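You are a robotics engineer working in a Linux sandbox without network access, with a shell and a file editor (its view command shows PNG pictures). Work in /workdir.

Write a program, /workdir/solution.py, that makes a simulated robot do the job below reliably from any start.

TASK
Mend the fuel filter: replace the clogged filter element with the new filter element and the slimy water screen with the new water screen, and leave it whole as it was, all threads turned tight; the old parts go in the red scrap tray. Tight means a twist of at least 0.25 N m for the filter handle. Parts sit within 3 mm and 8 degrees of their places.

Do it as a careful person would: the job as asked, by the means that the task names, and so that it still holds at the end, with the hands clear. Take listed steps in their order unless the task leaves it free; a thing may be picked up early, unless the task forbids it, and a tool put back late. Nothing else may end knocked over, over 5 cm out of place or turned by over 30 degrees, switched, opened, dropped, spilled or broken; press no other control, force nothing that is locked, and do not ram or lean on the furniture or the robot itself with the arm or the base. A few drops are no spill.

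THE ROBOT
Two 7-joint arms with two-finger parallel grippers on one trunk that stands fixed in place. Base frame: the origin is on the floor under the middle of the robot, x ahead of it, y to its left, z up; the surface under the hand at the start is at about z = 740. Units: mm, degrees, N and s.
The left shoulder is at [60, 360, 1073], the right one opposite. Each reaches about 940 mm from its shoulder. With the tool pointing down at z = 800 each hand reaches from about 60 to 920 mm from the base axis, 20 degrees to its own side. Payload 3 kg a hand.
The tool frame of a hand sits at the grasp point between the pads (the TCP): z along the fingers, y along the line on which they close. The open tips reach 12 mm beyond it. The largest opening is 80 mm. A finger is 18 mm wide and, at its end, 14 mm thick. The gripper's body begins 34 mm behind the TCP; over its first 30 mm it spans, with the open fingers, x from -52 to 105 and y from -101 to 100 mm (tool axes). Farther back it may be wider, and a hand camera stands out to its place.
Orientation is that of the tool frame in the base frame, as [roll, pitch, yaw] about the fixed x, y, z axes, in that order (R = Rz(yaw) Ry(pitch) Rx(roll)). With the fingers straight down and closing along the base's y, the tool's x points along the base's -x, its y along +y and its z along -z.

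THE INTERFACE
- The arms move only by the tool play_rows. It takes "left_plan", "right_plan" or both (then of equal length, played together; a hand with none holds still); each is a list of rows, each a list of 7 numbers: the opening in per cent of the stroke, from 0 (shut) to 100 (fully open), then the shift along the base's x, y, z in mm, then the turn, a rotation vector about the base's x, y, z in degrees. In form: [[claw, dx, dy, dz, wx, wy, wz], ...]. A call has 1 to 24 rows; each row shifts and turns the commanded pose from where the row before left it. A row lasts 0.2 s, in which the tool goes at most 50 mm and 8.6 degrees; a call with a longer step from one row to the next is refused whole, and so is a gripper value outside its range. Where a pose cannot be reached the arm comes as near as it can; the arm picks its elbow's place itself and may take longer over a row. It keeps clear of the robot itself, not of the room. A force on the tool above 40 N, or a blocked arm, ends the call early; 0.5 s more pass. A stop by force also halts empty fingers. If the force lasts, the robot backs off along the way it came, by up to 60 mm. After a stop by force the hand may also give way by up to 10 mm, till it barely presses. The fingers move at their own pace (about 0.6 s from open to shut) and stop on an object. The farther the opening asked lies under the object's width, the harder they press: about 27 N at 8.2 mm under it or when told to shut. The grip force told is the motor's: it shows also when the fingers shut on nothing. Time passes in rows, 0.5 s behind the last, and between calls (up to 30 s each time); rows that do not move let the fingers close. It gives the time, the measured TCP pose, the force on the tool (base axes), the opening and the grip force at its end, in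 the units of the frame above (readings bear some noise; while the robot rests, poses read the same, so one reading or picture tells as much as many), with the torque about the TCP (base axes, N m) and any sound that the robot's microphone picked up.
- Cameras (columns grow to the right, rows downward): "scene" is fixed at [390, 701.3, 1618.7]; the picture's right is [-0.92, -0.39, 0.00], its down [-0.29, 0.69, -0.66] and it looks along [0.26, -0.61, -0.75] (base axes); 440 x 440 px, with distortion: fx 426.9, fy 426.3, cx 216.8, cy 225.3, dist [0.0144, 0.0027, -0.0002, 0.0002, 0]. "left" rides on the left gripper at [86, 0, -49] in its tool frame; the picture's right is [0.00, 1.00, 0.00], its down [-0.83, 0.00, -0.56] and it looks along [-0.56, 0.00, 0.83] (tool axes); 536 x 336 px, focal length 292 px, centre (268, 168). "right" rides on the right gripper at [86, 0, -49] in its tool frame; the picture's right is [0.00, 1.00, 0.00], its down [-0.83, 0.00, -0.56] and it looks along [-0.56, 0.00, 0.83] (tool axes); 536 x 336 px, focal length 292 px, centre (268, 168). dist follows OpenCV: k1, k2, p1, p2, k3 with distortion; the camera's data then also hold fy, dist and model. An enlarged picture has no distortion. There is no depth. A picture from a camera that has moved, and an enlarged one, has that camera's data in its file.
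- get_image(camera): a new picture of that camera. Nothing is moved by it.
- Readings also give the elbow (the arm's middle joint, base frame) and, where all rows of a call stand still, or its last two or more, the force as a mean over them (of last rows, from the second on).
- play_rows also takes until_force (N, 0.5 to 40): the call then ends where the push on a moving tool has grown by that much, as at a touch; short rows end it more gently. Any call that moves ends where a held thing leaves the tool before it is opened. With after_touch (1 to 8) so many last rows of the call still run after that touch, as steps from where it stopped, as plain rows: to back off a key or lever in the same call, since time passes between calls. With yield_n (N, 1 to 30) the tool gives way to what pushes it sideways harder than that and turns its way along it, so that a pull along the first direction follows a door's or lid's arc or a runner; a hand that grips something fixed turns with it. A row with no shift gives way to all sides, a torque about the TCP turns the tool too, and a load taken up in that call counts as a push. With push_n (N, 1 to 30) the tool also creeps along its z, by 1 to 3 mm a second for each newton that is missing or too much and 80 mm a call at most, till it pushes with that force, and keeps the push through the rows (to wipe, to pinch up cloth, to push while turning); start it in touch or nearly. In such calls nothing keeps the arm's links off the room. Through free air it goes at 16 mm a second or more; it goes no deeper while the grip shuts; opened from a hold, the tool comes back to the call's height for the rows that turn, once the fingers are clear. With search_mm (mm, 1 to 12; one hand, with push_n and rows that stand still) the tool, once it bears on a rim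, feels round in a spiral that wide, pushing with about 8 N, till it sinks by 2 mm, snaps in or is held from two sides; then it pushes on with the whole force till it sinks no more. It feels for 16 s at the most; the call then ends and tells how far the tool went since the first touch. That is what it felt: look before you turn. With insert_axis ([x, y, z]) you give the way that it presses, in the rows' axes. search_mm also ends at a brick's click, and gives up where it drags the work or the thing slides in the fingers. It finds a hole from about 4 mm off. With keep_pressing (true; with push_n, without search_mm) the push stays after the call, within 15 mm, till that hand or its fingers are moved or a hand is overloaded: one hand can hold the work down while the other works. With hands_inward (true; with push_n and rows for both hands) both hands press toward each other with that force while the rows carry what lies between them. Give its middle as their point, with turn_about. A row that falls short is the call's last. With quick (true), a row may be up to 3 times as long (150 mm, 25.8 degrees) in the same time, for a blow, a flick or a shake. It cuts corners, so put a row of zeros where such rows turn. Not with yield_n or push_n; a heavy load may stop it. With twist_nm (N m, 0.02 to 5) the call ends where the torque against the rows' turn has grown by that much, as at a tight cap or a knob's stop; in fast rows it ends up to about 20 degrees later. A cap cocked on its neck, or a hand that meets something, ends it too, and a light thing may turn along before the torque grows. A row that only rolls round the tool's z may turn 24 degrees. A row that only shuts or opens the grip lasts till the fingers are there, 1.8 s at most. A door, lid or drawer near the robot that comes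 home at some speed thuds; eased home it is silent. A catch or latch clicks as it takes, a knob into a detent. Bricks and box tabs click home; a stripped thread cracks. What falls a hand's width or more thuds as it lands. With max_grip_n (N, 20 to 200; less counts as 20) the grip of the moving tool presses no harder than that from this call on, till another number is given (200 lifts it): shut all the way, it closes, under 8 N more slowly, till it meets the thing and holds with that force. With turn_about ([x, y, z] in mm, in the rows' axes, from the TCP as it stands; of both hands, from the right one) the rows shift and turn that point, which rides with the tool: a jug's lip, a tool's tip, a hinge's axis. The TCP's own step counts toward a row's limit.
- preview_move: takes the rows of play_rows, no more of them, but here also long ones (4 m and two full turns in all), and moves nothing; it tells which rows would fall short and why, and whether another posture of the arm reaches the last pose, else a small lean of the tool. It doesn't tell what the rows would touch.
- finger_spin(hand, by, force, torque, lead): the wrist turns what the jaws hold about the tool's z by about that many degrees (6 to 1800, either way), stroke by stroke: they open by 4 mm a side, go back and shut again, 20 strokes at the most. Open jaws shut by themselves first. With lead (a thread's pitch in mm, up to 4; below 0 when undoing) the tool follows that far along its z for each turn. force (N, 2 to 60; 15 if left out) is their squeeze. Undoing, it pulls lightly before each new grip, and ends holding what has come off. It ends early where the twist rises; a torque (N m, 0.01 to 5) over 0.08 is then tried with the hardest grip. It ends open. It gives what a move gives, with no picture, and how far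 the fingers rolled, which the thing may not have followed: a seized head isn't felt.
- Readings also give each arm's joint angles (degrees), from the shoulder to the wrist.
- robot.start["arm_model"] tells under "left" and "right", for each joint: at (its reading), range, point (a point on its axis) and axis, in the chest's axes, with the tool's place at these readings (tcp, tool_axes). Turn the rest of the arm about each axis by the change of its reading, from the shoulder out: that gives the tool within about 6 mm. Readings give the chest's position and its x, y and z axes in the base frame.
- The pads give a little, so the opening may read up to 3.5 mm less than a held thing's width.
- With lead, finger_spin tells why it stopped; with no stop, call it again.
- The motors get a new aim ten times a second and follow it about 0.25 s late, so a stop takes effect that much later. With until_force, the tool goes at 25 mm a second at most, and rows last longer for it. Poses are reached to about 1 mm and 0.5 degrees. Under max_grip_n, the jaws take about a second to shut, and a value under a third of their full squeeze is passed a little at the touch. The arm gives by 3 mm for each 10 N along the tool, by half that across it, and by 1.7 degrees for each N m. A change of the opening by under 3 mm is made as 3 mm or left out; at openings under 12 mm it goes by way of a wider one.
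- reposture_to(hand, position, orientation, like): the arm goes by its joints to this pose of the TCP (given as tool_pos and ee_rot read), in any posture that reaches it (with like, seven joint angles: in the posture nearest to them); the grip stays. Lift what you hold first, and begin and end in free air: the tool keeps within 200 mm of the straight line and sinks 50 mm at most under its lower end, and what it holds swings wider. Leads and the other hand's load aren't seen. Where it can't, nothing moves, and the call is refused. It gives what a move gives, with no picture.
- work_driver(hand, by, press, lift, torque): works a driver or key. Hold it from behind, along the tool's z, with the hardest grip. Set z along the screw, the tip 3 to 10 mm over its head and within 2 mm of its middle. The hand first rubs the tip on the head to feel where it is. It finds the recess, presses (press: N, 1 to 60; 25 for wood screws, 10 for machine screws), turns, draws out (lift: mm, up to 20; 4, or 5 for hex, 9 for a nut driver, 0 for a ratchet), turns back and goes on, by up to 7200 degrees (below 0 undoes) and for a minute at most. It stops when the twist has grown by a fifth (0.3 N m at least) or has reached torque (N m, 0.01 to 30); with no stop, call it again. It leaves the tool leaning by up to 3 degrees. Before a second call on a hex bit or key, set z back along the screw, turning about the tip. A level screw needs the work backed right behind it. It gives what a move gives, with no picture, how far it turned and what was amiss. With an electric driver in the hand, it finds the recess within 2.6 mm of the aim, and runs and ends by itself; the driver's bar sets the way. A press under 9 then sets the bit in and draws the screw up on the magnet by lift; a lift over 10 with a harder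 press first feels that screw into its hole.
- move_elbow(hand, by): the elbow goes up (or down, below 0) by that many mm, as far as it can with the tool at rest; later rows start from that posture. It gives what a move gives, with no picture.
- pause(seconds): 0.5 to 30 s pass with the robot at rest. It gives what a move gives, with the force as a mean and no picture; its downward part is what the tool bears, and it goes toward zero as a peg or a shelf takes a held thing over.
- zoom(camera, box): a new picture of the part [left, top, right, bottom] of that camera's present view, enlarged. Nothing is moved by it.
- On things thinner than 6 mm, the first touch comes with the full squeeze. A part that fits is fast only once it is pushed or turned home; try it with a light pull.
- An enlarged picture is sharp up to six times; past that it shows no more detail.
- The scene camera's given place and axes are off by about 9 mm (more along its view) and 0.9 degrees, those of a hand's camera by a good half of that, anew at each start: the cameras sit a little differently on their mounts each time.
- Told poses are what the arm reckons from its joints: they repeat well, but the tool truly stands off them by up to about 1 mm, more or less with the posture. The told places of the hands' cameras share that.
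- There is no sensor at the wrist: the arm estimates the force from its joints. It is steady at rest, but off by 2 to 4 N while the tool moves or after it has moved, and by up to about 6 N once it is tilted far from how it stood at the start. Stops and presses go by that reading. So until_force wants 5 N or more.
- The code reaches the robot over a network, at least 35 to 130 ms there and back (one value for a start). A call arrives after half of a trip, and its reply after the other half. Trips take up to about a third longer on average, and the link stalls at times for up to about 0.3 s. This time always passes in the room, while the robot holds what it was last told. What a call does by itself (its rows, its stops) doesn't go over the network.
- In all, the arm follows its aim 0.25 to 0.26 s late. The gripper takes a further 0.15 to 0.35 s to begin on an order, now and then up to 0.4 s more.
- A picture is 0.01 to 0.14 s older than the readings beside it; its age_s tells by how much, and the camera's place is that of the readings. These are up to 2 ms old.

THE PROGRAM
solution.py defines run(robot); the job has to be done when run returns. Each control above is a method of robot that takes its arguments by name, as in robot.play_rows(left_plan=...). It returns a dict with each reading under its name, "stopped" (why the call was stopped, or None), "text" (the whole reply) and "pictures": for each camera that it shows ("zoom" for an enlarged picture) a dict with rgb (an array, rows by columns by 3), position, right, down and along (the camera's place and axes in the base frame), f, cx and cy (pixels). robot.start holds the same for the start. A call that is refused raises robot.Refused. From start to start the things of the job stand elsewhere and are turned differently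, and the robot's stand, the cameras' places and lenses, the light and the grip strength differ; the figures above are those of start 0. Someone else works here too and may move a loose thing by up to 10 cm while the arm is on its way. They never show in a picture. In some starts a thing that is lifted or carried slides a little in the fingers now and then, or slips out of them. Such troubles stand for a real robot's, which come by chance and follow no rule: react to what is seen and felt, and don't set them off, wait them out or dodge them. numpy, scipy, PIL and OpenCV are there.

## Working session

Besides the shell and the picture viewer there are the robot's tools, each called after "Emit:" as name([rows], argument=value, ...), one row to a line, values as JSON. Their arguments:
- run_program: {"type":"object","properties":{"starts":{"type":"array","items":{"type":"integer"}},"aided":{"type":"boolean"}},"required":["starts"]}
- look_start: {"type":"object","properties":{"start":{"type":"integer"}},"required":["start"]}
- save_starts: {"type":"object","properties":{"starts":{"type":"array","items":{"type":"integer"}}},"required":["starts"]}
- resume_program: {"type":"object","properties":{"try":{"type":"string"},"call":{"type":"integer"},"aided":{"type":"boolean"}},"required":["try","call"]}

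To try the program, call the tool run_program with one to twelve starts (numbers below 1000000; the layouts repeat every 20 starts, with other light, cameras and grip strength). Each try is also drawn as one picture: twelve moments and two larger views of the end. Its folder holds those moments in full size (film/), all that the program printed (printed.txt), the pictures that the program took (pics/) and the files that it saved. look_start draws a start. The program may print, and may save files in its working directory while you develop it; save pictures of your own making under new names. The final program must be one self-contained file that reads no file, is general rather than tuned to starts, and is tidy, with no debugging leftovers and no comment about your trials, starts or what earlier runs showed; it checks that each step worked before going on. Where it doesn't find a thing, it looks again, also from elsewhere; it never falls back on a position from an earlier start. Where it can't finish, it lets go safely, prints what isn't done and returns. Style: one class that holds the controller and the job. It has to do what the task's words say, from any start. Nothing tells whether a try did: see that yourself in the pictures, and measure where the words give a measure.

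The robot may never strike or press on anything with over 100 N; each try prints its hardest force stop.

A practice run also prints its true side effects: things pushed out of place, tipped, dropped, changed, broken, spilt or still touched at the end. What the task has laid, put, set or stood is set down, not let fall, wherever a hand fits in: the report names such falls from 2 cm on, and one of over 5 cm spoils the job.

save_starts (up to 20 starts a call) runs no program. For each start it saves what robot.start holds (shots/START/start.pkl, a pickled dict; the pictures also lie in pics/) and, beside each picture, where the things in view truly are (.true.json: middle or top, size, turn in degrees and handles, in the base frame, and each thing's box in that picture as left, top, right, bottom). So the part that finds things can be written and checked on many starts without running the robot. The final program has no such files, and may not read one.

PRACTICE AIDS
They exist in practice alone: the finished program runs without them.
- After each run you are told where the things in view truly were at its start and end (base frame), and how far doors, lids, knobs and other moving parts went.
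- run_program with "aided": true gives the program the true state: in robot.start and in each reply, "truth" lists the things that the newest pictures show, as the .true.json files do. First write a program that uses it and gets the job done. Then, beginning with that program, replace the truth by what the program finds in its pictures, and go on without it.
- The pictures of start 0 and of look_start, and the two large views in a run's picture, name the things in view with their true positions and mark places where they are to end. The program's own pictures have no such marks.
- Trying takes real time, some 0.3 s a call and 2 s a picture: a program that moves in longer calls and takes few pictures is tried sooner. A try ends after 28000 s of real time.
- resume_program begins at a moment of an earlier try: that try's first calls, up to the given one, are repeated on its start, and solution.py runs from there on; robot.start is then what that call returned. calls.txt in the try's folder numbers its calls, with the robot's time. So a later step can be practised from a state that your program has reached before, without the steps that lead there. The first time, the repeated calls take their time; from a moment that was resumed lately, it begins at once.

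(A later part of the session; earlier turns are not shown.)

```bash
cd /workdir; sed -n 1,380p src/e_job.py
```

```text
# ------------------------------------------------------------------------------------------------ job

# The parts in their order up the post.
CLOGGED = [OLD_SCREEN, OLD_ELEMENT, SPRING, COVER, HANDLE]
MENDED = [NEW_SCREEN, NEW_ELEMENT, SPRING, COVER, HANDLE]
PARTS = [OLD_SCREEN, NEW_SCREEN, OLD_ELEMENT, NEW_ELEMENT, SPRING, COVER, HANDLE]
GOALS = {OLD_ELEMENT: TRAY, OLD_SCREEN: TRAY, **dict.fromkeys(MENDED, POST)}
DOWN = turn(y=180)
# Where the left hand looks from, as a step from its home; the right hand mirrors it.
LOOKOUTS = np.array([[0, 0, 0, 0, 0, 0], [120, -60, 30, 0, -14, 0], [220, -100, -40, 0, 10, 0],
                     [-40, -80, 0, 0, 22, 0], [200, 120, -40, 0, 0, -50], [100, -130, -40, 0, 0, 35]], float)
SURE, LIKELY = 0.85, 0.5
SEATED = 2.5
TIGHT = 0.75
STROKES = 24
ROUNDS, REPEATS = 45, 5


def other_than(hand):
    return next(side for side in SIDES if side != hand)


class FilterMender:
    """The controller of both arms and the job that they do.  A step that fails raises RuntimeError."""

    def __init__(self, robot):
        self.robot, self.state = robot, dict(robot.start)
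        self.arms = {hand: make_arm(robot.start, hand) for hand in SIDES}
        self.tones = {hand: table_tone(robot.start["pictures"][hand]) for hand in SIDES}
        self.mounts = dict.fromkeys(SIDES, np.eye(4))
        self.openings = dict.fromkeys(SIDES, 80)
        self.poses, self.last_places, self.mistakes = {}, {}, {name: [] for name in MODELS}
        self.views, self.table, self.snags, self.held = [], np.zeros((0, 3)), [], None
        self.stirred, self.tight = True, False

    # ------------------------------------------------------------------------------------------ moving

    def call(self, control, **arguments):
        try:
            reply = getattr(self.robot, control)(**arguments)
        except self.robot.Refused as refusal:
            raise RuntimeError(f"{control} was refused: {refusal}") from refusal
        self.state.update(reply)
        self.stirred |= control in ("play_rows", "reposture_to")
        return reply

    def tool(self, hand):
        pose = shift(*self.state[f"{hand}_tool_pos"])
        pose[:3, :3] = Rotation.from_euler("xyz", self.state[f"{hand}_ee_rot"], degrees=True).as_matrix()
        return pose

    def width(self, hand):
        return self.state[f"{hand}_gripper_width"]

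    def rows(self, hand, steps):
        return {f"{hand}_plan": [[self.openings[hand] / 0.8, *map(float, step)] for step in steps]}

    def play(self, hand, steps, **options):
        """Plays steps from the hand's present pose; True if they all ran."""
        for first in range(0, len(steps), 24):
            stopped = self.call("play_rows", **self.rows(hand, steps[first:first + 24]), **options)["stopped"]
            if self.held and self.held.hand == hand and self.width(hand) < self.held.grip.width - 6:
                name, self.held = self.held.name, None
                self.last_places[name] = self.tool(hand)[:3, 3]
                raise RuntimeError(f"the {name} is not in the fingers")
            if stopped:
                return False
        return True

    def steps_to(self, hand, goal, mm, degrees):
        poses = along([self.tool(hand), goal], mm, degrees)
        return difference(poses[:-1], poses[1:])

    def move(self, hand, *way):
        """Goes through free air, coming to rest at every pose of the way."""
        for goal in way:
            for allowed in (2.5, 6):
                if (np.abs(difference(self.tool(hand), goal)).max() > allowed
                        and not self.play(hand, self.steps_to(hand, goal, 30 if self.held else 45, 8))):
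                    raise RuntimeError(f"the {hand} hand was stopped: {self.state['stopped']}")
            if gap(self.tool(hand), goal) > 10:
                raise RuntimeError(f"the {hand} hand fell short")

    def settle(self, hand, goal):
        """Goes to a pose and trims the error that the arm is left with."""
        self.move(hand, goal)
        for _ in range(3):
            if np.abs(difference(self.tool(hand), goal)).max() > 0.4:
                self.play(hand, self.steps_to(hand, goal, 5, 2))

    def feel(self, hand, goal, force, mm):
        """Goes slowly toward a pose until something pushes back; returns how far short of it that leaves the tool."""
        self.play(hand, self.steps_to(hand, goal, mm, 2), until_force=force)
        return gap(self.tool(hand), goal)

    def give_way(self, hand):
        """Takes out the spring of an arm that is left pressing."""
        force = np.array(self.state[f"{hand}_ft_force"])
        if np.linalg.norm(force) > 7:
            self.play(hand, [np.r_[force * [0.15, 0.15, 0.2], 0, 0, 0]])

    def spin(self, hand, angle, on_thread, **options):
        """Rolls an upright tool about the post, rising or sinking with the thread if it turns the handle."""
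        count = int(np.ceil(abs(angle) / (15 if on_thread else 22)))
        return self.play(hand, [np.array([0, 0, on_thread * PITCH / 360, 0, 0, 1]) * angle / count] * count, **options)

    def set_jaws(self, hand, opening):
        self.openings[hand] = opening
        self.play(hand, np.zeros((1, 6)))

    def pinch(self, hand, name, grip):
        """Closes on a part, no farther than the full squeeze needs, and checks its width."""
        self.set_jaws(hand, grip.width - 10)
        if abs(self.width(hand) - grip.width) > 4:
            self.set_jaws(hand, opening_for(grip))
            self.doubt(name, self.poses[name])
            raise RuntimeError(f"the fingers missed the {name}")

    def reposture(self, hand, pose, joints):
        """Goes to a pose by the joints; True if the robot found a way."""
        angles = Rotation.from_matrix(pose[:3, :3]).as_euler("xyz", degrees=True)
        with contextlib.suppress(RuntimeError):
            self.call("reposture_to", hand=hand, position=pose[:3, 3].tolist(), orientation=angles.tolist(),
                      like=[float(angle) for angle in joints])
        return np.abs(difference(self.tool(hand), pose)).max() < 8

    def reaches(self, hand, way):
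        poses = np.array([self.tool(hand), *way])
        steps = [step for step in difference(poses[:-1], poses[1:]) if np.abs(step).max() > 0.5]
        return "fall short" not in self.call("preview_move", **self.rows(hand, steps))["text"]

    def go_home(self, hand):
        """Takes an empty hand up and back to where it overlooks the table."""
        if self.width(hand) > self.openings[hand] + 3:
            self.set_jaws(hand, min(80, self.width(hand) + 22))
        tool, home = self.tool(hand), high_up(hand, DOWN)
        top = high_up(hand, tool)
        if tool[2, 3] < top[2, 3] - 50:
            way = route(tool, top, hand_cloud(80), self.obstacles(hand, None, 10))
            for goal in way or [at_height(tool, top[2, 3]), top]:
                if gap(self.tool(hand), goal) > 3:
                    self.play(hand, self.steps_to(hand, goal, 45, 8))
        if self.openings[hand] < 80:
            self.set_jaws(hand, 80)
        joints = self.robot.start[f"{hand}_joint angles"]
        if np.abs(difference(self.tool(hand), home)).max() > 3 and not self.reposture(hand, home, joints):
            unwind = joints[-1] - self.state[f"{hand}_joint angles"][-1]
            for _ in range(2):
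                self.play(hand, self.steps_to(hand, self.tool(hand) @ turn(z=unwind / 2), 45, 8))
            if not self.reposture(hand, home, joints):
                self.move(hand, home)

    # ------------------------------------------------------------------------------------------ seeing

    def solids(self, *but):
        return [solid for name, pose in self.poses.items() if name not in but
                for solid in placed(MODELS[name].shape, pose)]

    def seat(self, name):
        return self.poses[FILTER] @ shift(z=MODELS[name].seat)

    def on_post(self, name):
        if name not in self.poses:
            return False
        x, y, z = middle_of(MODELS[name], inverse(self.poses[FILTER]) @ self.poses[name])
        return name == FILTER or (np.hypot(x, y) < 10 and z > 40)

    def assembly(self):
        """The filter with the parts that are on it, as one shape, and the solids of all other things."""
        names = [name for name in self.poses if self.on_post(name)]
        shape = self.solids(*(name for name in self.poses if name not in names))
        return placed(shape, inverse(self.poses[FILTER])), self.solids(*names)

    def look(self, hand, part=None):
        """A view from a hand's camera, or of a part of its picture."""
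        if part is None:
            picture = self.call("get_image", camera=hand)["pictures"][hand]
        else:
            picture = self.call("zoom", camera=hand, box=part)["pictures"]["zoom"]
        blinds = [solid for side in SIDES
                  for solid in placed(fingers(self.width(side)) + HAND_BODY * (side != hand), self.tool(side))]
        if self.held:
            blinds += placed(MODELS[self.held.name].shape, self.tool(self.held.hand) @ self.held.pose)
        return make_view(hand, self.tool(hand), picture, self.tones[hand], self.mounts[hand], blinds)

    def look_closely(self, hand):
        """A view that is taken once the arm has stopped swaying."""
        self.call("pause", seconds=0.5)
        return self.look(hand)

    def look_from(self, lookout):
        """Takes both hands to a lookout, and pictures there unless the robot has not stirred since the last."""
        for hand, side in SIDES.items():
            self.move(hand, moved(high_up(hand, DOWN), lookout * [1, side, 1, side, 1, side]))
        if self.stirred:
            self.views, self.stirred = [self.look(hand) for hand in SIDES], False
            self.table = np.unique(np.vstack([self.table, bare_table(self.views, 30)]), axis=0)

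    def enlarged(self, name, guess):
        """Views of the place where a thing is guessed to be, as much enlarged as is of use."""
        model, (poses, shifts, _), views = MODELS[name], guess, []
        middle, span = middle_of(model, poses[0]), model.size + np.ptp(shifts, axis=0).max()
        for view in self.views:
            if share_seen(view, model, poses[0], self.solids(name, TRAY)) < 0.25:
                continue
            frame = np.array(view.image.shape[1::-1])
            scale = min(1.9, 330 / span) / pixels_per_mm(view, middle)
            size = frame / min(scale, 6)
            corner = np.clip(project(view, middle) - size / 2, 0, frame - size)
            views.append(view if scale < 1.5 else self.look(view.hand, [round(c) for c in (*corner, *corner + size)]))
        return views

    def near_guess(self, name, pose, reach):
        """A guess that a thing is about at a pose: poses, shifts to try on them and the play for a fit."""
        model = MODELS[name]
        if tilt_of(pose) < 1 and gap(pose, at_height(self.poses[FILTER], pose[2, 3])) < 1:
            rises = np.outer(np.arange(self.seat(name)[2, 3] - pose[2, 3], 7, 3), [0, 0, 1])
            return [pose @ attitude for attitude in attitudes(model, 10, (0,))], rises, ON_POST
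        return [pose], lattice(3, reach, reach), ON_TABLE if tilt_of(pose) < 1 else ASKEW

    def guesses(self, name):
        """Where a thing may be, the likeliest first."""
        model, post = MODELS[name], self.poses[FILTER][:2, 3]
        if name in self.poses:
            yield self.near_guess(name, self.poses[name], 9)
        elif name in self.last_places and model.seat and np.linalg.norm(self.last_places[name][:2] - post) < 90:
            yield self.near_guess(name, self.seat(name), 0)
            rise = min(POST_TOP - model.seat, 48 if name == COVER else np.inf) / 2
            middle = self.seat(name) @ shift(z=rise) @ shift(*model.middle)
            yield ([middle @ attitude @ shift(*-model.middle) for attitude in attitudes(model, 30, (0, 8))],
                   lattice(3, 3, 3, rise), ASKEW)
        others = self.solids(name, *[TRAY] * bool(model.seat))
        for pose in likely_places(self.views, model, model.shape, self.table, others, self.trust_for(name)):
            spot = np.r_[middle_of(model, pose)[:2], TABLE_HEIGHT]
            spot[2] += TRAY_FLOOR * (name != TRAY and self.in_tray(spot))
            yield ([resting(model, attitude, spot) for attitude in attitudes(model, 15)],
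                   lattice(model.grain / 2, 1.5 * model.grain, 1.5 * model.grain), ON_TABLE)

    def trust_for(self, name):
        """A function that weighs places for a thing: less far from its last one, and less where it has deceived."""
        def trust(points):
            doubts = sum(np.linalg.norm((points - wrong)[..., :2], axis=-1) < 20 for wrong in self.mistakes[name])
            away = np.linalg.norm((points - self.last_places.get(name, points))[..., :2], axis=-1)
            return 0.75 ** (doubts + ramp(away, 130, 400))
        return trust

    def note(self, name, pose):
        """Keeps a thing's pose.  The post centres an upright part on it, and one that is nearly down is down."""
        self.poses[name], self.last_places[name] = pose, middle_of(MODELS[name], pose)
        if self.on_post(name) and tilt_of(pose) < 3:
            seat = self.seat(name)
            if gap(at_height(seat, pose[2, 3]), pose) < 3:
                height = pose[2, 3] if pose[2, 3] > seat[2, 3] + SEATED else seat[2, 3]
                self.poses[name] = at_height(seat, height) @ turn(z=rolled(seat, pose))

    def doubt(self, name, pose):
        """Drops a pose that has proved wrong."""
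        self.mistakes[name].append(middle_of(MODELS[name], pose))
        self.poses.pop(name, None)

    def recognise(self, name, views, guess):
        model = MODELS[name]
        return match(views, model, model.shape, *guess, self.solids(name)) if views else (0, guess[0][0])

    def spot_thing(self, name):
        """The best score and pose for a thing in the present views.  A loose fit or a clash counts against it."""
        model, results = MODELS[name], [(0, None)]
        for guess in self.guesses(name):
            score, pose = self.recognise(name, self.enlarged(name, guess), guess)
            score *= seen_enough(self.views, model, pose, self.solids(name, TRAY, FILTER))
            clash = guess[2] is ON_TABLE and collides(model.cloud, [pose], placed(self.solids(name), np.eye(4), -2))[0]
            score *= self.trust_for(name)(middle_of(model, pose)) * (0.75 if clash or guess[2] is ASKEW else 1)
            results.append((score, pose))
            if score >= SURE:
                break
        return max(results, key=score_of)

    def find(self, name, lookouts=LOOKOUTS):
        """Looks for a thing from one place after another; True if it was found."""
        score, pose = 0, None
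        for lookout in lookouts:
            self.look_from(lookout)
            score, pose = max((score, pose), self.spot_thing(name), key=score_of)
            if score >= SURE:
                break
        self.look_from(LOOKOUTS[0])
        if score >= LIKELY:
            self.note(name, pose)
        return score >= LIKELY

    def survey(self):
        """Follows up whatever has left its place on the table, and finds whatever has no known place."""
        if FILTER not in self.poses:
            self.measure_filter()
            self.find(LEAFLET, LOOKOUTS[1:])
        self.look_from(LOOKOUTS[0])
        for name in [name for name in self.poses if not self.on_post(name)]:
            model, pose, others = MODELS[name], self.poses[name], self.solids(name)
            if (seen_enough(self.views, model, pose, others) > 0.7
                    and likeness(self.views, placed(model.shape, pose), others, 3) < LIKELY * model.good):
                score, pose = self.spot_thing(name)
                if score >= SURE:
                    self.note(name, pose)
        for name in [TRAY] + PARTS:
            if name not in self.poses and not self.find(name) and GOALS.get(name) != TRAY:
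                raise RuntimeError(f"the {name} is nowhere to be seen")

    def sight_filter(self, shape):
        """Finds the filter roughly, from above."""
        model = MODELS[FILTER]
        for lookout in LOOKOUTS:
            self.look_from(lookout)
            for pose in likely_places(self.views, model, shape, self.table, [], self.trust_for(FILTER)):
                view = max(self.views, key=lambda v: share_seen(v, model, pose, []))
                score, pose = match([view], model, shape, [pose @ a for a in attitudes(model, 20)],
                                    lattice(6, 18, 18), ON_TABLE, [])
                if score >= LIKELY:
                    return at_height(pose, TABLE_HEIGHT)
        raise RuntimeError("the filter is nowhere to be seen")

    def measure_filter(self):
        """Views the filter from close by and from all sides, which also tells how the cameras sit on the hands."""
        shape = MODELS[FILTER].shape + placed(MODELS[HANDLE].shape[:1], shift(z=MODELS[HANDLE].seat))
        shape += [solid for name in CLOGGED[:-1] for solid in placed(MODELS[name].shape, shift(z=MODELS[name].seat))]
        rough, views = self.sight_filter(shape), []
        for hand in SIDES:
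            for heading, lean, away in ((90, 18, 255), (0, 12, 330), (0, 30, 230), (-60, 18, 255)):
                lens = shift(*middle_of(MODELS[FILTER], rough)) @ turn(y=-lean) @ turn(z=heading) @ turn(y=146)
                self.play(hand, self.steps_to(hand, lens @ shift(z=-away) @ inverse(LENS), 45, 8))
                views.append(self.look_closely(hand))
            self.go_home(hand)
        score, pose, mounts = calibrate(views, shape, rough)
        if score < LIKELY:
            raise RuntimeError("the filter could not be measured")
        self.poses[FILTER], self.mounts = pose, mounts
        for name in CLOGGED:
            self.note(name, self.seat(name))
        self.sight_part(HANDLE, *(remounted(view, mounts[view.hand]) for view in views))

    def sight_post(self, view):
        """The shift from where the filter is known to stand to where this hand, in this posture, sees it."""
        shape, others = self.assembly()
        pose = fit([view], shape, self.poses[FILTER], [2, 2, 0.1, 0.01, 0.01, 0.05], others)
        return shift(*(pose - self.poses[FILTER])[:2, 3])

    def sight_part(self, name, *views):
        """Takes a close look at a part that ought to be right before the hand, and forgets its place if it is not."""
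        score, pose = self.recognise(name, views, self.near_guess(name, self.poses.pop(name), 15))
        if score >= LIKELY:
            self.note(name, pose)
        return score >= LIKELY

    def sight_tray(self):
        """Looks for the tray round its last place; True if it is still there."""
        before, views = self.poses[TRAY], [self.look(hand) for hand in SIDES]
        if self.recognise(TRAY, views, self.near_guess(TRAY, before, 3))[0] >= LIKELY:
            return True
        turned = [before @ turn(z=angle) for angle in range(-30, 31, 10)]
        score, pose = self.recognise(TRAY, views, (turned, lattice(10, 120, 120), ON_TABLE))
        if apart(before, pose) < 10:
            return True
        if score < LIKELY:
            del self.poses[TRAY]
            raise RuntimeError("the tray is not where it was")
        self.note(TRAY, pose)
        return False

    def in_tray(self, point):
        return TRAY in self.poses and (np.abs(apply(inverse(self.poses[TRAY]), point[None])) < [90, 60, 45]).all()

    def is_at(self, name, place):
        if name not in self.poses:
            return False
        if place == TRAY:
            return self.in_tray(middle_of(MODELS[name], self.poses[name]))
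        return gap(self.poses[name], self.seat(name)) < SEATED + THREAD_LENGTH * (name == HANDLE)

    # ---------------------------------------------------------------------------------------- planning

    def obstacles(self, hand, part, margin=0):
```

```bash
cd /workdir; sed -n 380,760p src/e_job.py
```

```text
    def obstacles(self, hand, part, margin=0):
        """What a hand must not touch, but for one part.  The filter is known best and gets the least room."""
        solids = placed(HAND_BODY, high_up(other_than(hand), DOWN), 25)
        solids.append(box((0, 1500), (-900, 900), (0, TABLE_HEIGHT + 1 + margin)))
        for name in self.poses.keys() - {part}:
            room = 0 if self.on_post(name) else {TRAY: np.array([4, 4, 0]), LEAFLET: 15}.get(name, 7)
            solids += placed(MODELS[name].shape, self.poses[name], room + margin)
        return solids

    def spots(self, hand, name, place):
        """Points of the tray or the table where a part can be stood, and their costs."""
        model, base = MODELS[name], self.poses[FILTER]
        if place == TRAY:
            inside = lattice(1, 2, 1) * [27, 24, 0] + [0, 0, TRAY_FLOOR]
            spots, others = apply(self.poses[TRAY], inside), self.solids(name, TRAY)
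            costs, least = np.abs(inside[:, :2]) @ [-0.2, 0.3], 38
        else:
            lanes = [box((0, 280), (-70, 70), (0, 50), shift(*base[:3, 3]) @ turn(z=way)) for way in (-120, 120)]
            spots, others = bare_table(self.views, 80), self.solids(name) + lanes + self.snags
            costs = 0.05 * np.linalg.norm(spots[:, :2] - high_up(hand, DOWN)[:2, 3], axis=1)
            least = model.size / 2 + 15
        room = np.min([distance(solid, spots + [0, 0, 15]) for solid in others], 0)
        costs += 0.4 * np.maximum(100 + model.middle[2] - room, 0) + 0.12 * np.linalg.norm(spots - base[:3, 3], axis=1)
        chosen = best_apart(spots, np.where(room > least, costs, np.inf), 20 if place == TRAY else 70, 6)
        return spots[chosen], costs[chosen]

    def clear_and_in_reach(self, hand, grip, options, solids):
        """Those options whose way begins where the open hand can get to, with the postures for it."""
        for share in (0, 0.4, 1):
            poses = [backed(option.way[0], share) for option in options]
            hits = collides(hand_cloud(opening_for(grip)), poses, solids) if options else []
            options = [option for option, hit in zip(options, hits) if not hit]
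        postures = postures_for(self.arms[hand], [option.way[0] for option in options], solids) if options else ()
        for option, joints, strain in zip(options, *postures):
            option.joints, option.cost = joints[np.isfinite(strain)], option.cost + strain.min()
        return [option for option in options if np.isfinite(option.cost)]

    def take_offs(self, hand, name, grip, spin):
        """Ways from where a part is pinched up into free air, or else round the post by `spin`."""
        model, pose, options = MODELS[name], self.poses[name], []
        for azimuth in grip.azimuths:
            grasp = grasp_pose(grip, azimuth)
            tool = levelled(pose @ grasp)
            rise = 0 if self.on_post(name) else rise_for(tool, apply(pose, model.cloud)[:, 2].min())
            if apart(tool, pose @ grasp) > (7.5 if len(grip.azimuths) > 2 else 15) or rise > 7 or not points_down(tool):
                continue
            if spin:
                way = [tool @ turn(z=-angle) for angle in np.linspace(0, spin, 4)]
            elif self.on_post(name):
                upright = at_height(self.seat(name), pose[2, 3]) @ turn(z=rolled(self.seat(name), pose))
                way = off_post(model, upright @ grasp, pose[2, 3] - self.poses[FILTER][2, 3], outward=True)
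                way[0] = pose @ inverse(upright) @ way[0]
            else:
                way = [shift(z=rise) @ tool, shift(z=45) @ tool]
            lie = shift(*-rise * tool[2, :3]) @ inverse(grasp_pose(grip, grip.azimuths[0]))
            options.append(Record(way=way, held=Record(hand=hand, name=name, grip=grip, pose=lie), cost=0))
        return self.clear_and_in_reach(hand, grip, options, self.obstacles(hand, name) + placed(model.shape, pose))

    def set_downs(self, held, place):
        """Ways that lead upward from where a held part is let go, each with the pose that the part is left in.

        A part that cannot be stood upright from its grip is laid with its top to the robot, for the next grip.
        """
        model, options = MODELS[held.name], []
        if place == POST:
            for pose in (self.seat(held.name) @ turn(z=heading) for heading in ALL_ROUND):
                way = off_post(model, pose @ inverse(held.pose), model.seat, outward=False)
                options.append(Record(way=way, pose=pose, cost=0))
        else:
            spots = list(zip(*self.spots(held.hand, held.name, place)))
            on_side = [model.tilts[1], -model.tilts[1]] * (place == TRAY or abs(held.grip.lean) >= 90)
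            for tilt in [0] + on_side:
                awkward, tool = letting_go(held, tilt)
                if tool is None:
                    continue
                rest = resting(model, turn(*tilt * held.pose[1, :3]), (0, 0, 0))
                for (spot, cost), heading in itertools.product(spots, ALL_ROUND):
                    frame = shift(*spot) @ turn(z=heading)
                    cost += awkward + bool(tilt) * (200 + 60 * (frame @ rest)[0, 2])
                    options.append(Record(way=[frame @ tool, shift(z=45) @ frame @ tool], pose=frame @ rest, cost=cost))
        return self.clear_and_in_reach(held.hand, held.grip, options, self.obstacles(held.hand, held.name))

    def carries(self, held, start, ends, place):
        """Routes from a pose to some set-downs, the cheapest first."""
        cloud = np.vstack([hand_cloud(held.grip.width), apply(held.pose, MODELS[held.name].cloud)])
        solids = self.obstacles(held.hand, held.name, 8)
        for end in sorted(ends, key=lambda e: e.cost + turning_cost(start, e.way[-1])):
            if way := route(start, stand_off(end.way[-1]) if place == POST else end.way[-1], cloud, solids):
                down = end.way[::-1]
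                yield Record(route=way, down=down, pose=end.pose, whole=way + down + [backed(down[-1])])

    def plans(self, name, grip, place, spin):
        """Ways to get at a part with a grip, after which it can be taken to the place or spun, the easiest first."""
        options = []
        for hand in SIDES:
            takes = self.take_offs(hand, name, grip, spin)
            ends = self.set_downs(takes[0].held, place) if takes and not spin else []
            for take in takes if ends or spin else ():
                later = min((end.cost + turning_cost(take.way[-1], end.way[-1]) for end in ends), default=0)
                options.append((take.cost + later, take, ends))
        for _, take, ends in sorted(options, key=score_of):
            hand, first = take.held.hand, take.way[0]
            approach = route(high_up(hand, first), backed(first), hand_cloud(80), self.obstacles(hand, None, 8))
            if approach is None:
                continue
            arm, solids = self.arms[hand], self.obstacles(hand, None)
            joints, coming = follow(arm, [first] + approach[::-1], take.joints, solids)
            lifted, lifting = follow(arm, take.way, take.joints, solids)
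            if np.isinf(coming + lifting).all():
                continue
            onward = [[]] if spin else (carry.whole for carry in self.carries(take.held, take.way[-1], ends, place))
            for rest in itertools.islice(onward, 6):
                strain = coming + lifting + follow(arm, take.way[-1:] + rest, lifted, solids)[1]
                if np.isfinite(strain).any():
                    yield Record(held=take.held, joints=joints[strain.argmin()], approach=approach, way=take.way,
                                 rest=rest)
                    break

    def choose(self, name, grips, place, spin=0):
        """Puts an arm into the posture for a plan that the robot's own preview bears out."""
        for grip in grips:
            for plan in itertools.islice(self.plans(name, grip, place, spin), 5):
                hand, whole = plan.held.hand, plan.approach + plan.way + plan.rest
                self.go_home(other_than(hand))
                if self.reposture(hand, whole[0], plan.joints) and self.reaches(hand, whole):
                    return plan
        return None

    # ---------------------------------------------------------------------------------------- handling

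    def close_in(self, plan):
        """Brings the open fingers round a part; returns the plan's way, set right by a close look."""
        hand, name = plan.held.hand, plan.held.name
        model, expected = MODELS[name], self.poses[name]
        self.openings[hand] = opening_for(plan.held.grip)
        self.move(hand, *plan.approach)
        view = self.look(hand)
        if not self.sight_part(name, view):
            self.doubt(name, expected)
            raise RuntimeError(f"the {name} is not where it was expected")
        step = difference(expected @ shift(*model.middle),
                          nearest_alike(model, self.poses[name], expected) @ shift(*model.middle))
        if np.abs(step).max() > 10:
            raise RuntimeError(f"the {name} has moved")
        middle = shift(*middle_of(model, expected))
        change = moved(middle, step * [1, 1, 1, 0, 0, 1]) @ inverse(middle)
        if self.on_post(name):
            change = self.sight_post(view) @ change
        way = [change @ pose for pose in plan.way]
        self.settle(hand, way[0] @ shift(z=-45))
        if self.feel(hand, way[0], 9, 4) > 3.5:
            raise RuntimeError(f"the fingers met something on their way to the {name}")
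        return way

    def pick_up(self, plan):
        hand, name = plan.held.hand, plan.held.name
        way = self.close_in(plan)
        self.pinch(hand, name, plan.held.grip)
        self.held = plan.held
        del self.poses[name]
        self.move(hand, *way[1:])

    def push_down(self, hand, goal):
        """Takes a held part down the post, feeling for the hole where it catches; True if it gets to the goal."""
        for _ in range(6):
            self.feel(hand, at_height(self.tool(hand), goal[2, 3] - 3), 7, 2.5)
            caught = self.tool(hand)[2, 3]
            if caught > goal[2, 3] + SEATED:
                self.play(hand, np.zeros((3, 6)), push_n=10, search_mm=7, insert_axis=[0, 0, -1])
                self.give_way(hand)
            if not goal[2, 3] + SEATED < self.tool(hand)[2, 3] < caught - 2:
                break
        return self.tool(hand)[2, 3] < goal[2, 3] + 2 * SEATED

    def slide_on(self, way):
        """Threads the held part onto the post and takes it down, or else takes it back up."""
        hand, name, offset = self.held.hand, self.held.name, np.eye(4)
        self.settle(hand, way[0])
        for leg, (start, goal) in enumerate(itertools.pairwise(way)):
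            if gap(start, goal) < 1:
                self.move(hand, offset @ goal)
                continue
            down = self.push_down(hand, shift(z=THREAD_LENGTH * (name == HANDLE)) @ goal)
            offset = shift(*difference(goal, self.tool(hand))[:2])
            if not down:
                self.move(hand, *(offset @ pose for pose in way[leg::-1]))
                raise RuntimeError(f"the {name} does not go down the post")

    def lower(self, way):
        """Lowers the held part until it touches the table or the tray."""
        hand, (above, down) = self.held.hand, way
        self.move(hand, above)
        self.feel(hand, shift(z=-8) @ down, 7, 2.5)
        if self.tool(hand)[2, 3] > down[2, 3] + 12:
            self.snags.append(cylinder(90, (0, 50), shift(*down[:2, 3], TABLE_HEIGHT)))
            self.move(hand, above)
            raise RuntimeError(f"something is in the way of the {self.held.name}")

    def release(self, pose):
        """Lets go of a part that stands at the pose, draws back and looks whether it has stayed there."""
        held, self.held = self.held, None
        self.note(held.name, pose)
        self.set_jaws(held.hand, opening_for(held.grip))
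        self.move(held.hand, backed(self.tool(held.hand)))
        self.sight_part(held.name, self.look(held.hand))

    def deliver(self, place):
        """Carries the held part to a place and stands it there.  If the tray has moved, it plans anew."""
        held = self.held
        for _ in range(3):
            carries = self.carries(held, self.tool(held.hand), self.set_downs(held, place), place)
            carry = next((c for c in itertools.islice(carries, 40) if self.reaches(held.hand, c.whole)), None)
            if carry is None:
                raise RuntimeError(f"the {held.name} cannot be taken to the {place} as it is held")
            self.move(held.hand, *carry.route)
            if place != TRAY or self.sight_tray():
                break
        if place == POST:
            self.slide_on(self.sight_post(self.look(held.hand)) @ carry.down)
        else:
            self.lower(carry.down)
        self.release(carry.pose)

    def let_go(self):
        """Stands a held part aside or, failing that, lowers it onto whatever lies below."""
        with contextlib.suppress(RuntimeError):
            if self.held:
                self.deliver(ASIDE)
        with contextlib.suppress(RuntimeError):
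            if held := self.held:
                self.feel(held.hand, at_height(self.tool(held.hand), TABLE_HEIGHT), 8, 4)
                self.held, self.last_places[held.name] = None, self.tool(held.hand)[:3, 3]
                self.set_jaws(held.hand, opening_for(held.grip))

    # ----------------------------------------------------------------------------------------- the job

    def grip_handle(self, spin):
        """Brings a hand round the handle, in a posture that leaves its wrist room to spin."""
        plan = self.choose(HANDLE, MODELS[HANDLE].usual, None, spin)
        if plan is None:
            raise RuntimeError("neither hand can turn the handle")
        return plan.held, self.close_in(plan)[0]

    def follows_pull(self, hand):
        """Pulls lightly upward for as long as that gains some way; True if the hand's load comes free."""
        goal, left = shift(z=20) @ self.tool(hand), 20
        while 8 < (now := self.feel(hand, goal, 8, 3)) < left - 3:
            left = now
        return now <= 8

    def unscrew(self):
        """Undoes the handle half a turn at a time until it follows a light pull, and stands it aside."""
        held, start = self.grip_handle(180)
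        hand = held.hand
        for _ in range(STROKES):
            self.pinch(hand, HANDLE, held.grip)
            done = self.spin(hand, 180, True, twist_nm=1.5)
            start, turned = shift(z=PITCH / 2) @ start, self.tool(hand)
            if self.follows_pull(hand):
                self.held, self.tight = held, False
                del self.poses[HANDLE]
                self.move(hand, shift(z=25) @ turned)
                return self.deliver(ASIDE)
            self.move(hand, turned)
            self.set_jaws(hand, 80)
            if not done:
                raise RuntimeError("the handle does not turn")
            self.spin(hand, -180, False)
            self.settle(hand, start)
        raise RuntimeError("the handle does not come off")

    def twist(self, hand):
        return self.state[f"{hand}_torque"][2]

    def tighten(self):
        """Runs the handle down its thread and turns it on in small steps until it holds a firm twist."""
        held, start = self.grip_handle(-200)
        hand, lowest = held.hand, self.seat(HANDLE)[2, 3] + held.grip.level
        for _ in range(STROKES):
            self.pinch(hand, HANDLE, held.grip)
            while (left := 180 - rolled(start, self.tool(hand))) > 3:
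                if self.spin(hand, -left, True, twist_nm=0.5):
                    break
                for _ in range(10):
                    if rolled(start, self.tool(hand)) > 195:
                        break
                    self.spin(hand, -3, False)
                    if self.twist(hand) >= TIGHT:
                        return self.check_shut(hand)
            start = start @ turn(z=rolled(start, self.tool(hand)) - 180)
            start = at_height(start, max(lowest, start[2, 3] - PITCH / 2))
            self.set_jaws(hand, 80)
            self.spin(hand, 180, False)
            self.settle(hand, start)
        raise RuntimeError("the handle does not get tight")

    def check_shut(self, hand):
        """Lets go of the tight handle and looks whether it has come right down."""
        self.set_jaws(hand, 50)
        self.move(hand, backed(self.tool(hand)))
        if not self.sight_part(HANDLE, self.look(hand)) or gap(self.poses[HANDLE], self.seat(HANDLE)) > SEATED:
            raise RuntimeError("the handle is tight but not seen to be down")
        self.tight = True

    def transfer(self, name, place):
        """Takes a part to its place.  If that cannot be done, it stands the part, or one in its way, aside."""
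        model, pose = MODELS[name], self.poses[name]
        choices = [(name, model.usual + model.spare * (place != POST and not self.on_post(name)), place)]
        if not self.on_post(name):
            choices.append((name, model.usual + model.spare, ASIDE))
        choices += [(other, MODELS[other].usual + MODELS[other].spare, ASIDE) for other in PARTS
                    if other != name and not self.on_post(other) and not self.is_at(other, TRAY)
                    and gap(at_height(pose, TABLE_HEIGHT), self.poses[other]) < 140]
        for part, grips, goal in choices:
            if plan := self.choose(part, grips, goal):
                self.pick_up(plan)
                return self.deliver(goal)
        self.doubt(name, pose)
        raise RuntimeError(f"neither hand can take the {name}")

    def left_to_do(self):
        """The parts that are not yet in their places, with these places, in the order of work."""
        return [(name, place) for name, place in GOALS.items() if not self.is_at(name, place)]

    def advance(self):
        """Looks at the state of things and takes the step that it calls for; False if there is none left."""
        self.survey()
        stack = [name for name in PARTS if self.on_post(name)]
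        moves = [(name, place) for name, place in self.left_to_do() if name in self.poses]
        if stack != MENDED[:len(stack)] or any(name in stack[:-1] for name, _ in moves):
            moves = [(stack[-1], TRAY if GOALS[stack[-1]] == TRAY else ASIDE)]
        if moves and moves[0][0] == HANDLE and HANDLE in stack:
            self.unscrew()
        elif moves:
            self.transfer(*moves[0])
        elif not self.tight:
            self.tighten()
        else:
            return False
        return True

    def mend(self):
        """Does the whole job, or says what is left of it."""
        mishaps = 0
        for _ in range(ROUNDS):
            try:
                if not self.advance():
                    break
                mishaps = 0
            except RuntimeError as mishap:
                print(f"Mishap: {mishap}.")
                mishaps += 1
                self.let_go()
            for hand in SIDES:
                with contextlib.suppress(RuntimeError):
                    self.go_home(hand)
            if mishaps > REPEATS:
                break
        undone = [f"take the {name} to the {place}" for name, place in self.left_to_do()]
        undone += ["tighten the handle"] * (not self.tight)
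        print(f"Not done: {'; '.join(undone)}." if undone else "The filter is mended, and the old parts are scrapped.")


def run(robot):
    FilterMender(robot).mend()
```

```bash
cd /workdir; for f in build.py ed.py log.py torture.py rec.py tplan.py lib.py stats.py; do echo "#### $f"; cat dev/$f; done
```

```text
#### build.py
# usage: build.py [extra dev files...]  -> solution.py
import glob,sys
src=''.join(open(f).read() for f in sorted(glob.glob('/workdir/src/*.py')))
for f in sys.argv[1:]: src+='\n\n'+open('/workdir/dev/'+f).read()
compile(src,'solution.py','exec'); open('/workdir/solution.py','w').write(src)
print(len(src.splitlines()),'lines')
#### ed.py
def sub(s,old,new):
    assert s.count(old)==1,(s.count(old),old); return s.replace(old,new)
def cut(s,a,b,new):
    i=s.index(a); j=s.index(b,i) if b else len(s); return s[:i]+new+s[j:]
import glob
class F:
    def __init__(self,k): self.p=glob.glob(f'/workdir/src/{k}_*.py')[0] if len(k)==1 else '/workdir/'+k
    def __enter__(self): self.s=open(self.p).read(); return self
    def sub(self,a,b): self.s=sub(self.s,a,b)
    def cut(self,a,b,c): self.s=cut(self.s,a,b,c)
    def __exit__(self,t,*a):
        if t is None: open(self.p,'w').write(self.s)
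#### log.py
import pickle, time, traceback
np.set_printoptions(precision=1, suppress=True, linewidth=200)
LOG = open('log.txt', 'w')
def say(*a):
    print(*a, file=LOG, flush=True)
_match = match
def match(views, model, *a):
    r = _match(views, model, *a)
    LAST.append(r[0])
    return r
LAST = []
class Cap(Exception): pass
class Logged(FilterMender):
    bad = 0; n = 0; truth = {}; calls = 0
    def call(self, control, **k):
        r = super().call(control, **k)
        self.calls += 1
        if r.get('t', 0) > 2200: raise Cap()
        for t in r.get('truth') or []:
            self.truth[t['name'].replace('red ', '')] = dict(t, t=r.get('t'))
        if control in ('get_image', 'zoom'):
            self.n += 1
            st = {a: b for a, b in self.state.items() if a not in ('pictures', 'arm_model', 'text')}
            pickle.dump(dict(pic=list(r['pictures'].values())[0], hand=k['camera'], box=k.get('box'), truth=dict(self.truth), state=st, tones=self.tones,
                             mounts=self.mounts, poses=dict(self.poses), held=self.held and vars(self.held) | dict(grip=vars(self.held.grip))), open(f'v{self.n:03d}.pkl', 'wb'))
        if control == 'play_rows':
            h = 'left' if 'left_plan' in k else 'right'
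            if r.get('stopped') or 'push_n' in k or 'sound' in r['text'].lower():
                say(f"   [{self.calls}] t={r['t']:.0f} {h} z={r[h+'_tool_pos']} F={r[h+'_ft_force']} Tz={r[h+'_torque'][2]} w={r[h+'_gripper_width']}", {a: b for a, b in k.items() if 'plan' not in a}, (r.get('stopped') or '')[:70],
                    [l[:100] for l in r['text'].splitlines() if 'sound' in l.lower()] or '')
        if control == 'preview_move' and 'fall short' in r['text']:
            say('   preview:', r['text'][:200])
        return r
    def err(self, name, pose):
        t = self.truth.get(name)
        if t is None or pose is None: return None
        m = MODELS[name]
        if name == TRAY and 'top' in t: return apply(pose, np.array([[0, 0, 4.]]))[0] - t['top']
        c = pose[:3, :3] @ [0, 0, t['size'][2] / 2] + pose[:3, 3] if not t.get('tilt') or t['tilt'] < 20 else middle_of(m, pose)
        return np.r_[c - t['centre'], tilt_of(pose) - (t.get('tilt') or 0)]
    def recognise(self, name, views, guess):
        s, p = super().recognise(name, views, guess)
        say(f'  rec v{self.n} {name} n={len(views)} s={s:.2f} at', middle_of(MODELS[name], p), 'err', self.err(name, p))
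        return s, p
    def measure_filter(self):
        LAST.clear()
        super().measure_filter()
        say('filter', self.poses[FILTER][:3, 3], 'err', self.err(OLD_ELEMENT, self.seat(OLD_ELEMENT)), 'scores', np.round(np.array(LAST) * 100), {h: difference(np.eye(4), m) for h, m in self.mounts.items()})
    def sight_post(self, view):
        d = super().sight_post(view)
        h = self.held
        say('  post shift', d[:2, 3], *(['held err', self.err(h.name, self.tool(h.hand) @ h.pose)] if h else [])); return d
    def sight_tray(self):
        r = super().sight_tray(); h = self.held
        say('  tray same', r, 'held err', self.err(h.name, self.tool(h.hand) @ h.pose)); return r
    def choose(self, name, grips, place, spin=0):
        t = time.process_time(); p = super().choose(name, grips, place, spin)
        say(f"[{self.calls}] t={self.state['t']:.0f} plan {name} -> {place} cpu={time.process_time()-t:.1f}", p and (p.held.hand, p.held.grip.lean, round(np.degrees(np.arctan2(*p.way[0][1::-1, 0]))), p.joints.round().tolist(), p.rest and p.rest[-2][:3, 3]))
        return p
    def pinch(self, hand, name, grip):
        try: super().pinch(hand, name, grip)
        finally:
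            if name != HANDLE or self.width(hand) > 26: say('  pinch', name, self.width(hand), self.state[hand + '_grasp_force'], self.state[hand + '_ft_force'])
    def release(self, pose):
        h = self.held.hand
        say('  release', self.held.name, self.tool(h)[:3, 3], self.state[h + '_ft_force'])
        super().release(pose)
    def let_go(self):
        say('MISHAP', traceback.format_exc().strip().splitlines()[-1], f'[{self.calls}]')
        self.bad += 1
        if self.bad > 11: raise Cap()
        super().let_go()
def run(robot):
    m = Logged(robot); m.truth = {t['name'].replace('red ', ''): t for t in robot.start.get('truth') or []}
    try: m.mend()
    except Cap: say('CAPPED'); print('capped')
    say('end t', m.state['t'], 'cpu', time.process_time(), 'calls', m.calls, 'pics', m.n)
#### torture.py
import random
class Torture(Logged):
    drops = 0; pending = None; MAXD = 3
    def pick_up(self, plan):
        super().pick_up(plan)
    def deliver(self, place):
        if self.drops < self.MAXD and self.rng.random() < 0.38:
            self.pending = self.rng.random()
        try: super().deliver(place)
        finally: self.pending = None
    def move(self, hand, *way):
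        if self.pending is not None and self.held and len(way) > 2:
            poses = along([self.tool(hand), *way], 30, 8)
            k = int(self.pending * (len(poses) - 1)); self.pending = None; self.drops += 1
            steps = difference(poses[:-1], poses[1:])
            if k: self.play(hand, steps[:k])
            rows = self.rows(hand, list(steps[k:k + 2]) + [np.zeros(6)] * 5)
            for r in rows[hand + '_plan'][:5]: r[0] = min(100, (self.held.grip.width + 9) / 0.8)
            say('TORTURE drop', self.held.name, 'at', self.tool(hand)[:3, 3])
            self.call('play_rows', **rows)
            self.play(hand, np.zeros((4, 6)))
        super().move(hand, *way)
def run(robot):
    m = Torture(robot); m.truth = {t['name'].replace('red ', ''): t for t in robot.start.get('truth') or []}
    m.rng = random.Random(int(robot.start['pictures']['left']['rgb'].sum()))
    try: m.mend()
    except Cap: say('CAPPED'); print('capped')
    say('end t', m.state['t'], 'cpu', time.process_time(), 'calls', m.calls, 'pics', m.n)
#### rec.py
exec(open('/workdir/dev/lib.py').read())
def load(run,n):
    d=pickle.load(open(f'/workdir/runs/{run}/v{n:03d}.pkl','rb')); return d
def toolof(st,h):
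    T=shift(*st[h+'_tool_pos']); T[:3,:3]=Rotation.from_euler('xyz',st[h+'_ee_rot'],degrees=True).as_matrix(); return T
def viewof(d,mount=None):
    h,st=d['hand'],d['state']
    blinds=[s for side in SIDES for s in placed(fingers(st[side+'_gripper_width'])+HAND_BODY*(side!=h),toolof(st,side))]
    if d['held']: blinds+=placed(MODELS[d['held']['name']].shape,toolof(st,d['held']['hand'])@d['held']['pose'])
    return make_view(h,toolof(st,h),d['pic'],d['tones'][h],d['mounts'][h] if mount is None else mount,blinds)
WHOLE=MODELS[FILTER].shape+[s for n in CLOGGED[:-1] for s in placed(MODELS[n].shape,shift(z=MODELS[n].seat))]
def Fof(d): return shift(*d['truth'][OLD_SCREEN]['centre'][:2],740)
import os
def runof(s): return sorted(glob.glob(f'/workdir/runs/01[56]_start{s}'))[-1].split('/')[-1]
def allviews(run):
    return [load(run,int(f[-7:-4])) for f in sorted(glob.glob(f'/workdir/runs/{run}/v*.pkl'))]
def pmap(f,xs):
    import multiprocessing as mp
    with mp.get_context('fork').Pool(2) as p: return p.map(f,list(xs),1)
class Fake(FilterMender):
    def __init__(self,s):
        ds=allviews(runof(s)); k=[i for i,d in enumerate(ds) if FILTER in d['poses']][0]
        st=pickle.load(open(f'/workdir/shots/{s%20}/start.pkl','rb')); super().__init__(Record(start=st))
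        self.poses[FILTER],self.mounts=pickle.load(open('/workdir/dev/cal.pkl','rb'))[s]
        self.poses.update({n:self.seat(n) for n in CLOGGED}); self.truth=ds[-1]['truth']
        self.sets=[dict(zip(SIDES,ds[k+2*i:k+2*i+2])) for i in range(3)]; self.at=0; self.log=[]; self.look_from(LOOKOUTS[0])
    def look_from(self,l):
        self.at=min(2,int(np.abs(LOOKOUTS-l).sum(1).argmin())); self.views=[self.look(h) for h in SIDES]
        self.table=np.unique(np.vstack([self.table,bare_table(self.views,30)]),axis=0)
    def look(self,hand,part=None):
        d=dict(self.sets[self.at][hand])
        if part:
            p=dict(d['pic']); S=536/(part[2]-part[0])
            p['rgb']=cv2.warpAffine(p['rgb'],np.array([[S,0,(.5-part[0])*S-.5],[0,S,(.5-part[1])*S-.5]]),(536,336),flags=cv2.INTER_CUBIC)
            p.update(f=p['f']*S,cx=(p['cx']-part[0])*S,cy=(p['cy']-part[1])*S); d['pic']=p
        return viewof(d,self.mounts[hand])
    def recognise(self,name,views,guess):
        s,p=super().recognise(name,views,guess); self.log.append((name,self.at,s*ramp(max(share_seen(v,MODELS[name],p,self.solids(name)) for v in self.views),0,.85),p)); return s,p
    def true_xy(self,name):
        t=self.truth.get(name); return None if t is None else np.array((t.get('top') or t['centre'])[:2])
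def true_centre(t): return np.array(t['centre'],float)
def heldviews(pattern):
    out=[]
    for r in sorted(glob.glob('/workdir/runs/'+pattern)):
        r=r.split('/')[-1]
        for f in sorted(glob.glob(f'/workdir/runs/{r}/v*.pkl')):
            d=pickle.load(open(f,'rb'))
            if d['held'] and d['held']['hand']==d['hand'] and d['box'] is None: out.append((r,int(f[-7:-4]),d))
    return out
def nominal(d):
    g=d['held']['grip']; return inverse(grasp_pose(Record(**g),g['azimuths'][0]))
#### tplan.py
exec(open('/workdir/dev/rec.py').read())
P=pickle.load(open('dev/poses.pkl','rb'))
def desc(p): return f"{p.held.hand[0]}{p.held.grip.lean}/{round(np.degrees(np.arctan2(*p.way[0][1::-1,0])))}"
class Sim(Fake):
    out=''
    def survey(self): pass
    def choose(self,name,grips,place,spin=0):
        t=time.time(); p=next((p for g in grips for p in self.plans(name,g,place,spin)),None); dt=time.time()-t
        self.out+=f"|{name.split()[-1][:3]}>{str(place)[:2]} {desc(p) if p else 'NONE'}{f' {dt:.0f}s' if dt>4 else ''}"
        return p
    def pick_up(self,p): self.held=p.held; self.at_=p.way[-1]; del self.poses[p.held.name]
    def deliver(self,place):
        h=self.held; self.held=None; c=next(self.carries(h,self.at_,self.set_downs(h,place),place)); self.note(h.name,c.pose)
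        if place==ASIDE: self.out+=f' {c.pose[0,3]:.0f},{c.pose[1,3]:.0f}'+(f' T{tilt_of(c.pose):.0f}' if tilt_of(c.pose)>1 else '')
    def unscrew(self):
        p=self.choose(HANDLE,MODELS[HANDLE].usual,None,180); self.pick_up(p); self.at_=shift(z=25)@self.at_; self.deliver(ASIDE)
    def tighten(self): self.choose(HANDLE,MODELS[HANDLE].usual,None,-200); self.tight=True
def one(s):
    m=Sim(s); m.poses=dict(P[s]); m.look_from(LOOKOUTS[0]); t=time.time()
    try:
        for k in range(20):
            if not m.advance(): break
    except (RuntimeError,StopIteration) as e: m.out+=f' !!{e!r}'
    return f'{s} {time.time()-t:.0f}s '+m.out
if __name__=='__main__':
    for r in pmap(one,[int(a) for a in sys.argv[1:]] or range(20,40)): print(r)
#### lib.py
import glob,pickle,json,sys,time
src=''.join(open(f).read() for f in sorted(glob.glob('/workdir/src/*.py')))
exec(compile(src,'/workdir/dev/_all.py','exec')); open('/workdir/dev/_all.py','w').write(src)
np.set_printoptions(precision=1,suppress=True,linewidth=160)
def rgb_of(view):
    L,b,g=np.moveaxis(view.image/120,-1,0); L=np.exp(L); b=b*L; g=g*L; L=L-20; G=L+g/1.5*2/3; s=3*L-G
    return np.clip(np.dstack([(s+b/1.5)/2,G,(s-b/1.5)/2]),0,255).astype(np.uint8)
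def draw(view,shapes,S=2,crop=None,gamma=.75,others=()):
    im=cv2.resize((255*(rgb_of(view)/255)**gamma).astype(np.uint8),None,fx=S,fy=S,interpolation=cv2.INTER_CUBIC)
    allp=[]
    for sh in shapes:
        l=seen_outline(view,sh,list(others),4); px,n=l.pixels,l.normals; o,c=find_edges(view,px,n,2); allp.append(px)
        for q,ok in zip((px+.5)*S,(c>.3)&(abs(o)<1.2)): cv2.circle(im,(int(q[0]),int(q[1])),1,(0,255,0) if ok else (0,0,255),-1)
    if crop:
        px=np.vstack(allp)
        if len(px)==0: return np.zeros((crop,crop,3),np.uint8)
        c=(px.min(0)+px.max(0))/2*S; r=max(np.ptp(px,axis=0).max()*S/2*1.3,20)
        im=cv2.warpAffine(im,np.array([[1,0,r-c[0]],[0,1,r-c[1]]])*crop/(2*r),(crop,crop),flags=cv2.INTER_LINEAR)
    return im
def sheet(ims,cols,out='/workdir/dev/m.png'):
    H=max(i.shape[0] for i in ims);W=max(i.shape[1] for i in ims)
    M=np.zeros((H*-(-len(ims)//cols),W*cols,3),np.uint8)
    for k,i in enumerate(ims): M[k//cols*H:k//cols*H+i.shape[0],k%cols*W:k%cols*W+i.shape[1]]=i
    cv2.imwrite(out,M)
#### stats.py
import re,glob,sys,numpy as np,collections
np.set_printoptions(precision=1,suppress=True,linewidth=200)
S=collections.defaultdict(list); H=[]
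for f in sorted(glob.glob(f'/workdir/runs/{sys.argv[1]}*/log.txt')):
    L=open(f).read().splitlines(); F=None; prev=''
    for l in L:
        m=re.match(r'filter \[(.*?)\]',l)
        if m: F=np.array(m[1].split(),float)
        m=re.match(r'  rec v(\d+) (.*?) n=(\d) s=(\S+) at \[(.*?)\] err \[(.*?)\]',l)
        if m and F is not None:
            at=np.array(m[5].split(),float); e=np.array(m[6].split(),float)
            if np.hypot(*(at-F)[:2])<8 and len(e)==4:
                kind='rel' if prev.startswith('  release') else 'pick' if 'plan' in prev else 'other'
                S[m[2],kind].append((float(m[4]),e[2],f.split('/')[-2][-2:]))
        m=re.search(r'held err \[(.*?)\]',l)
        if m: H.append(np.array(m[1].split(),float))
        prev=l
for k in sorted(S):
    z=np.array([a[1] for a in S[k]]); s=np.array([a[0] for a in S[k]])
    print(k,len(z),'z',np.sort(z),'smin %.2f'%s.min())
H=np.array(H); print('held big',H[np.abs(H[:,:3]).max(1)>2.5])
```

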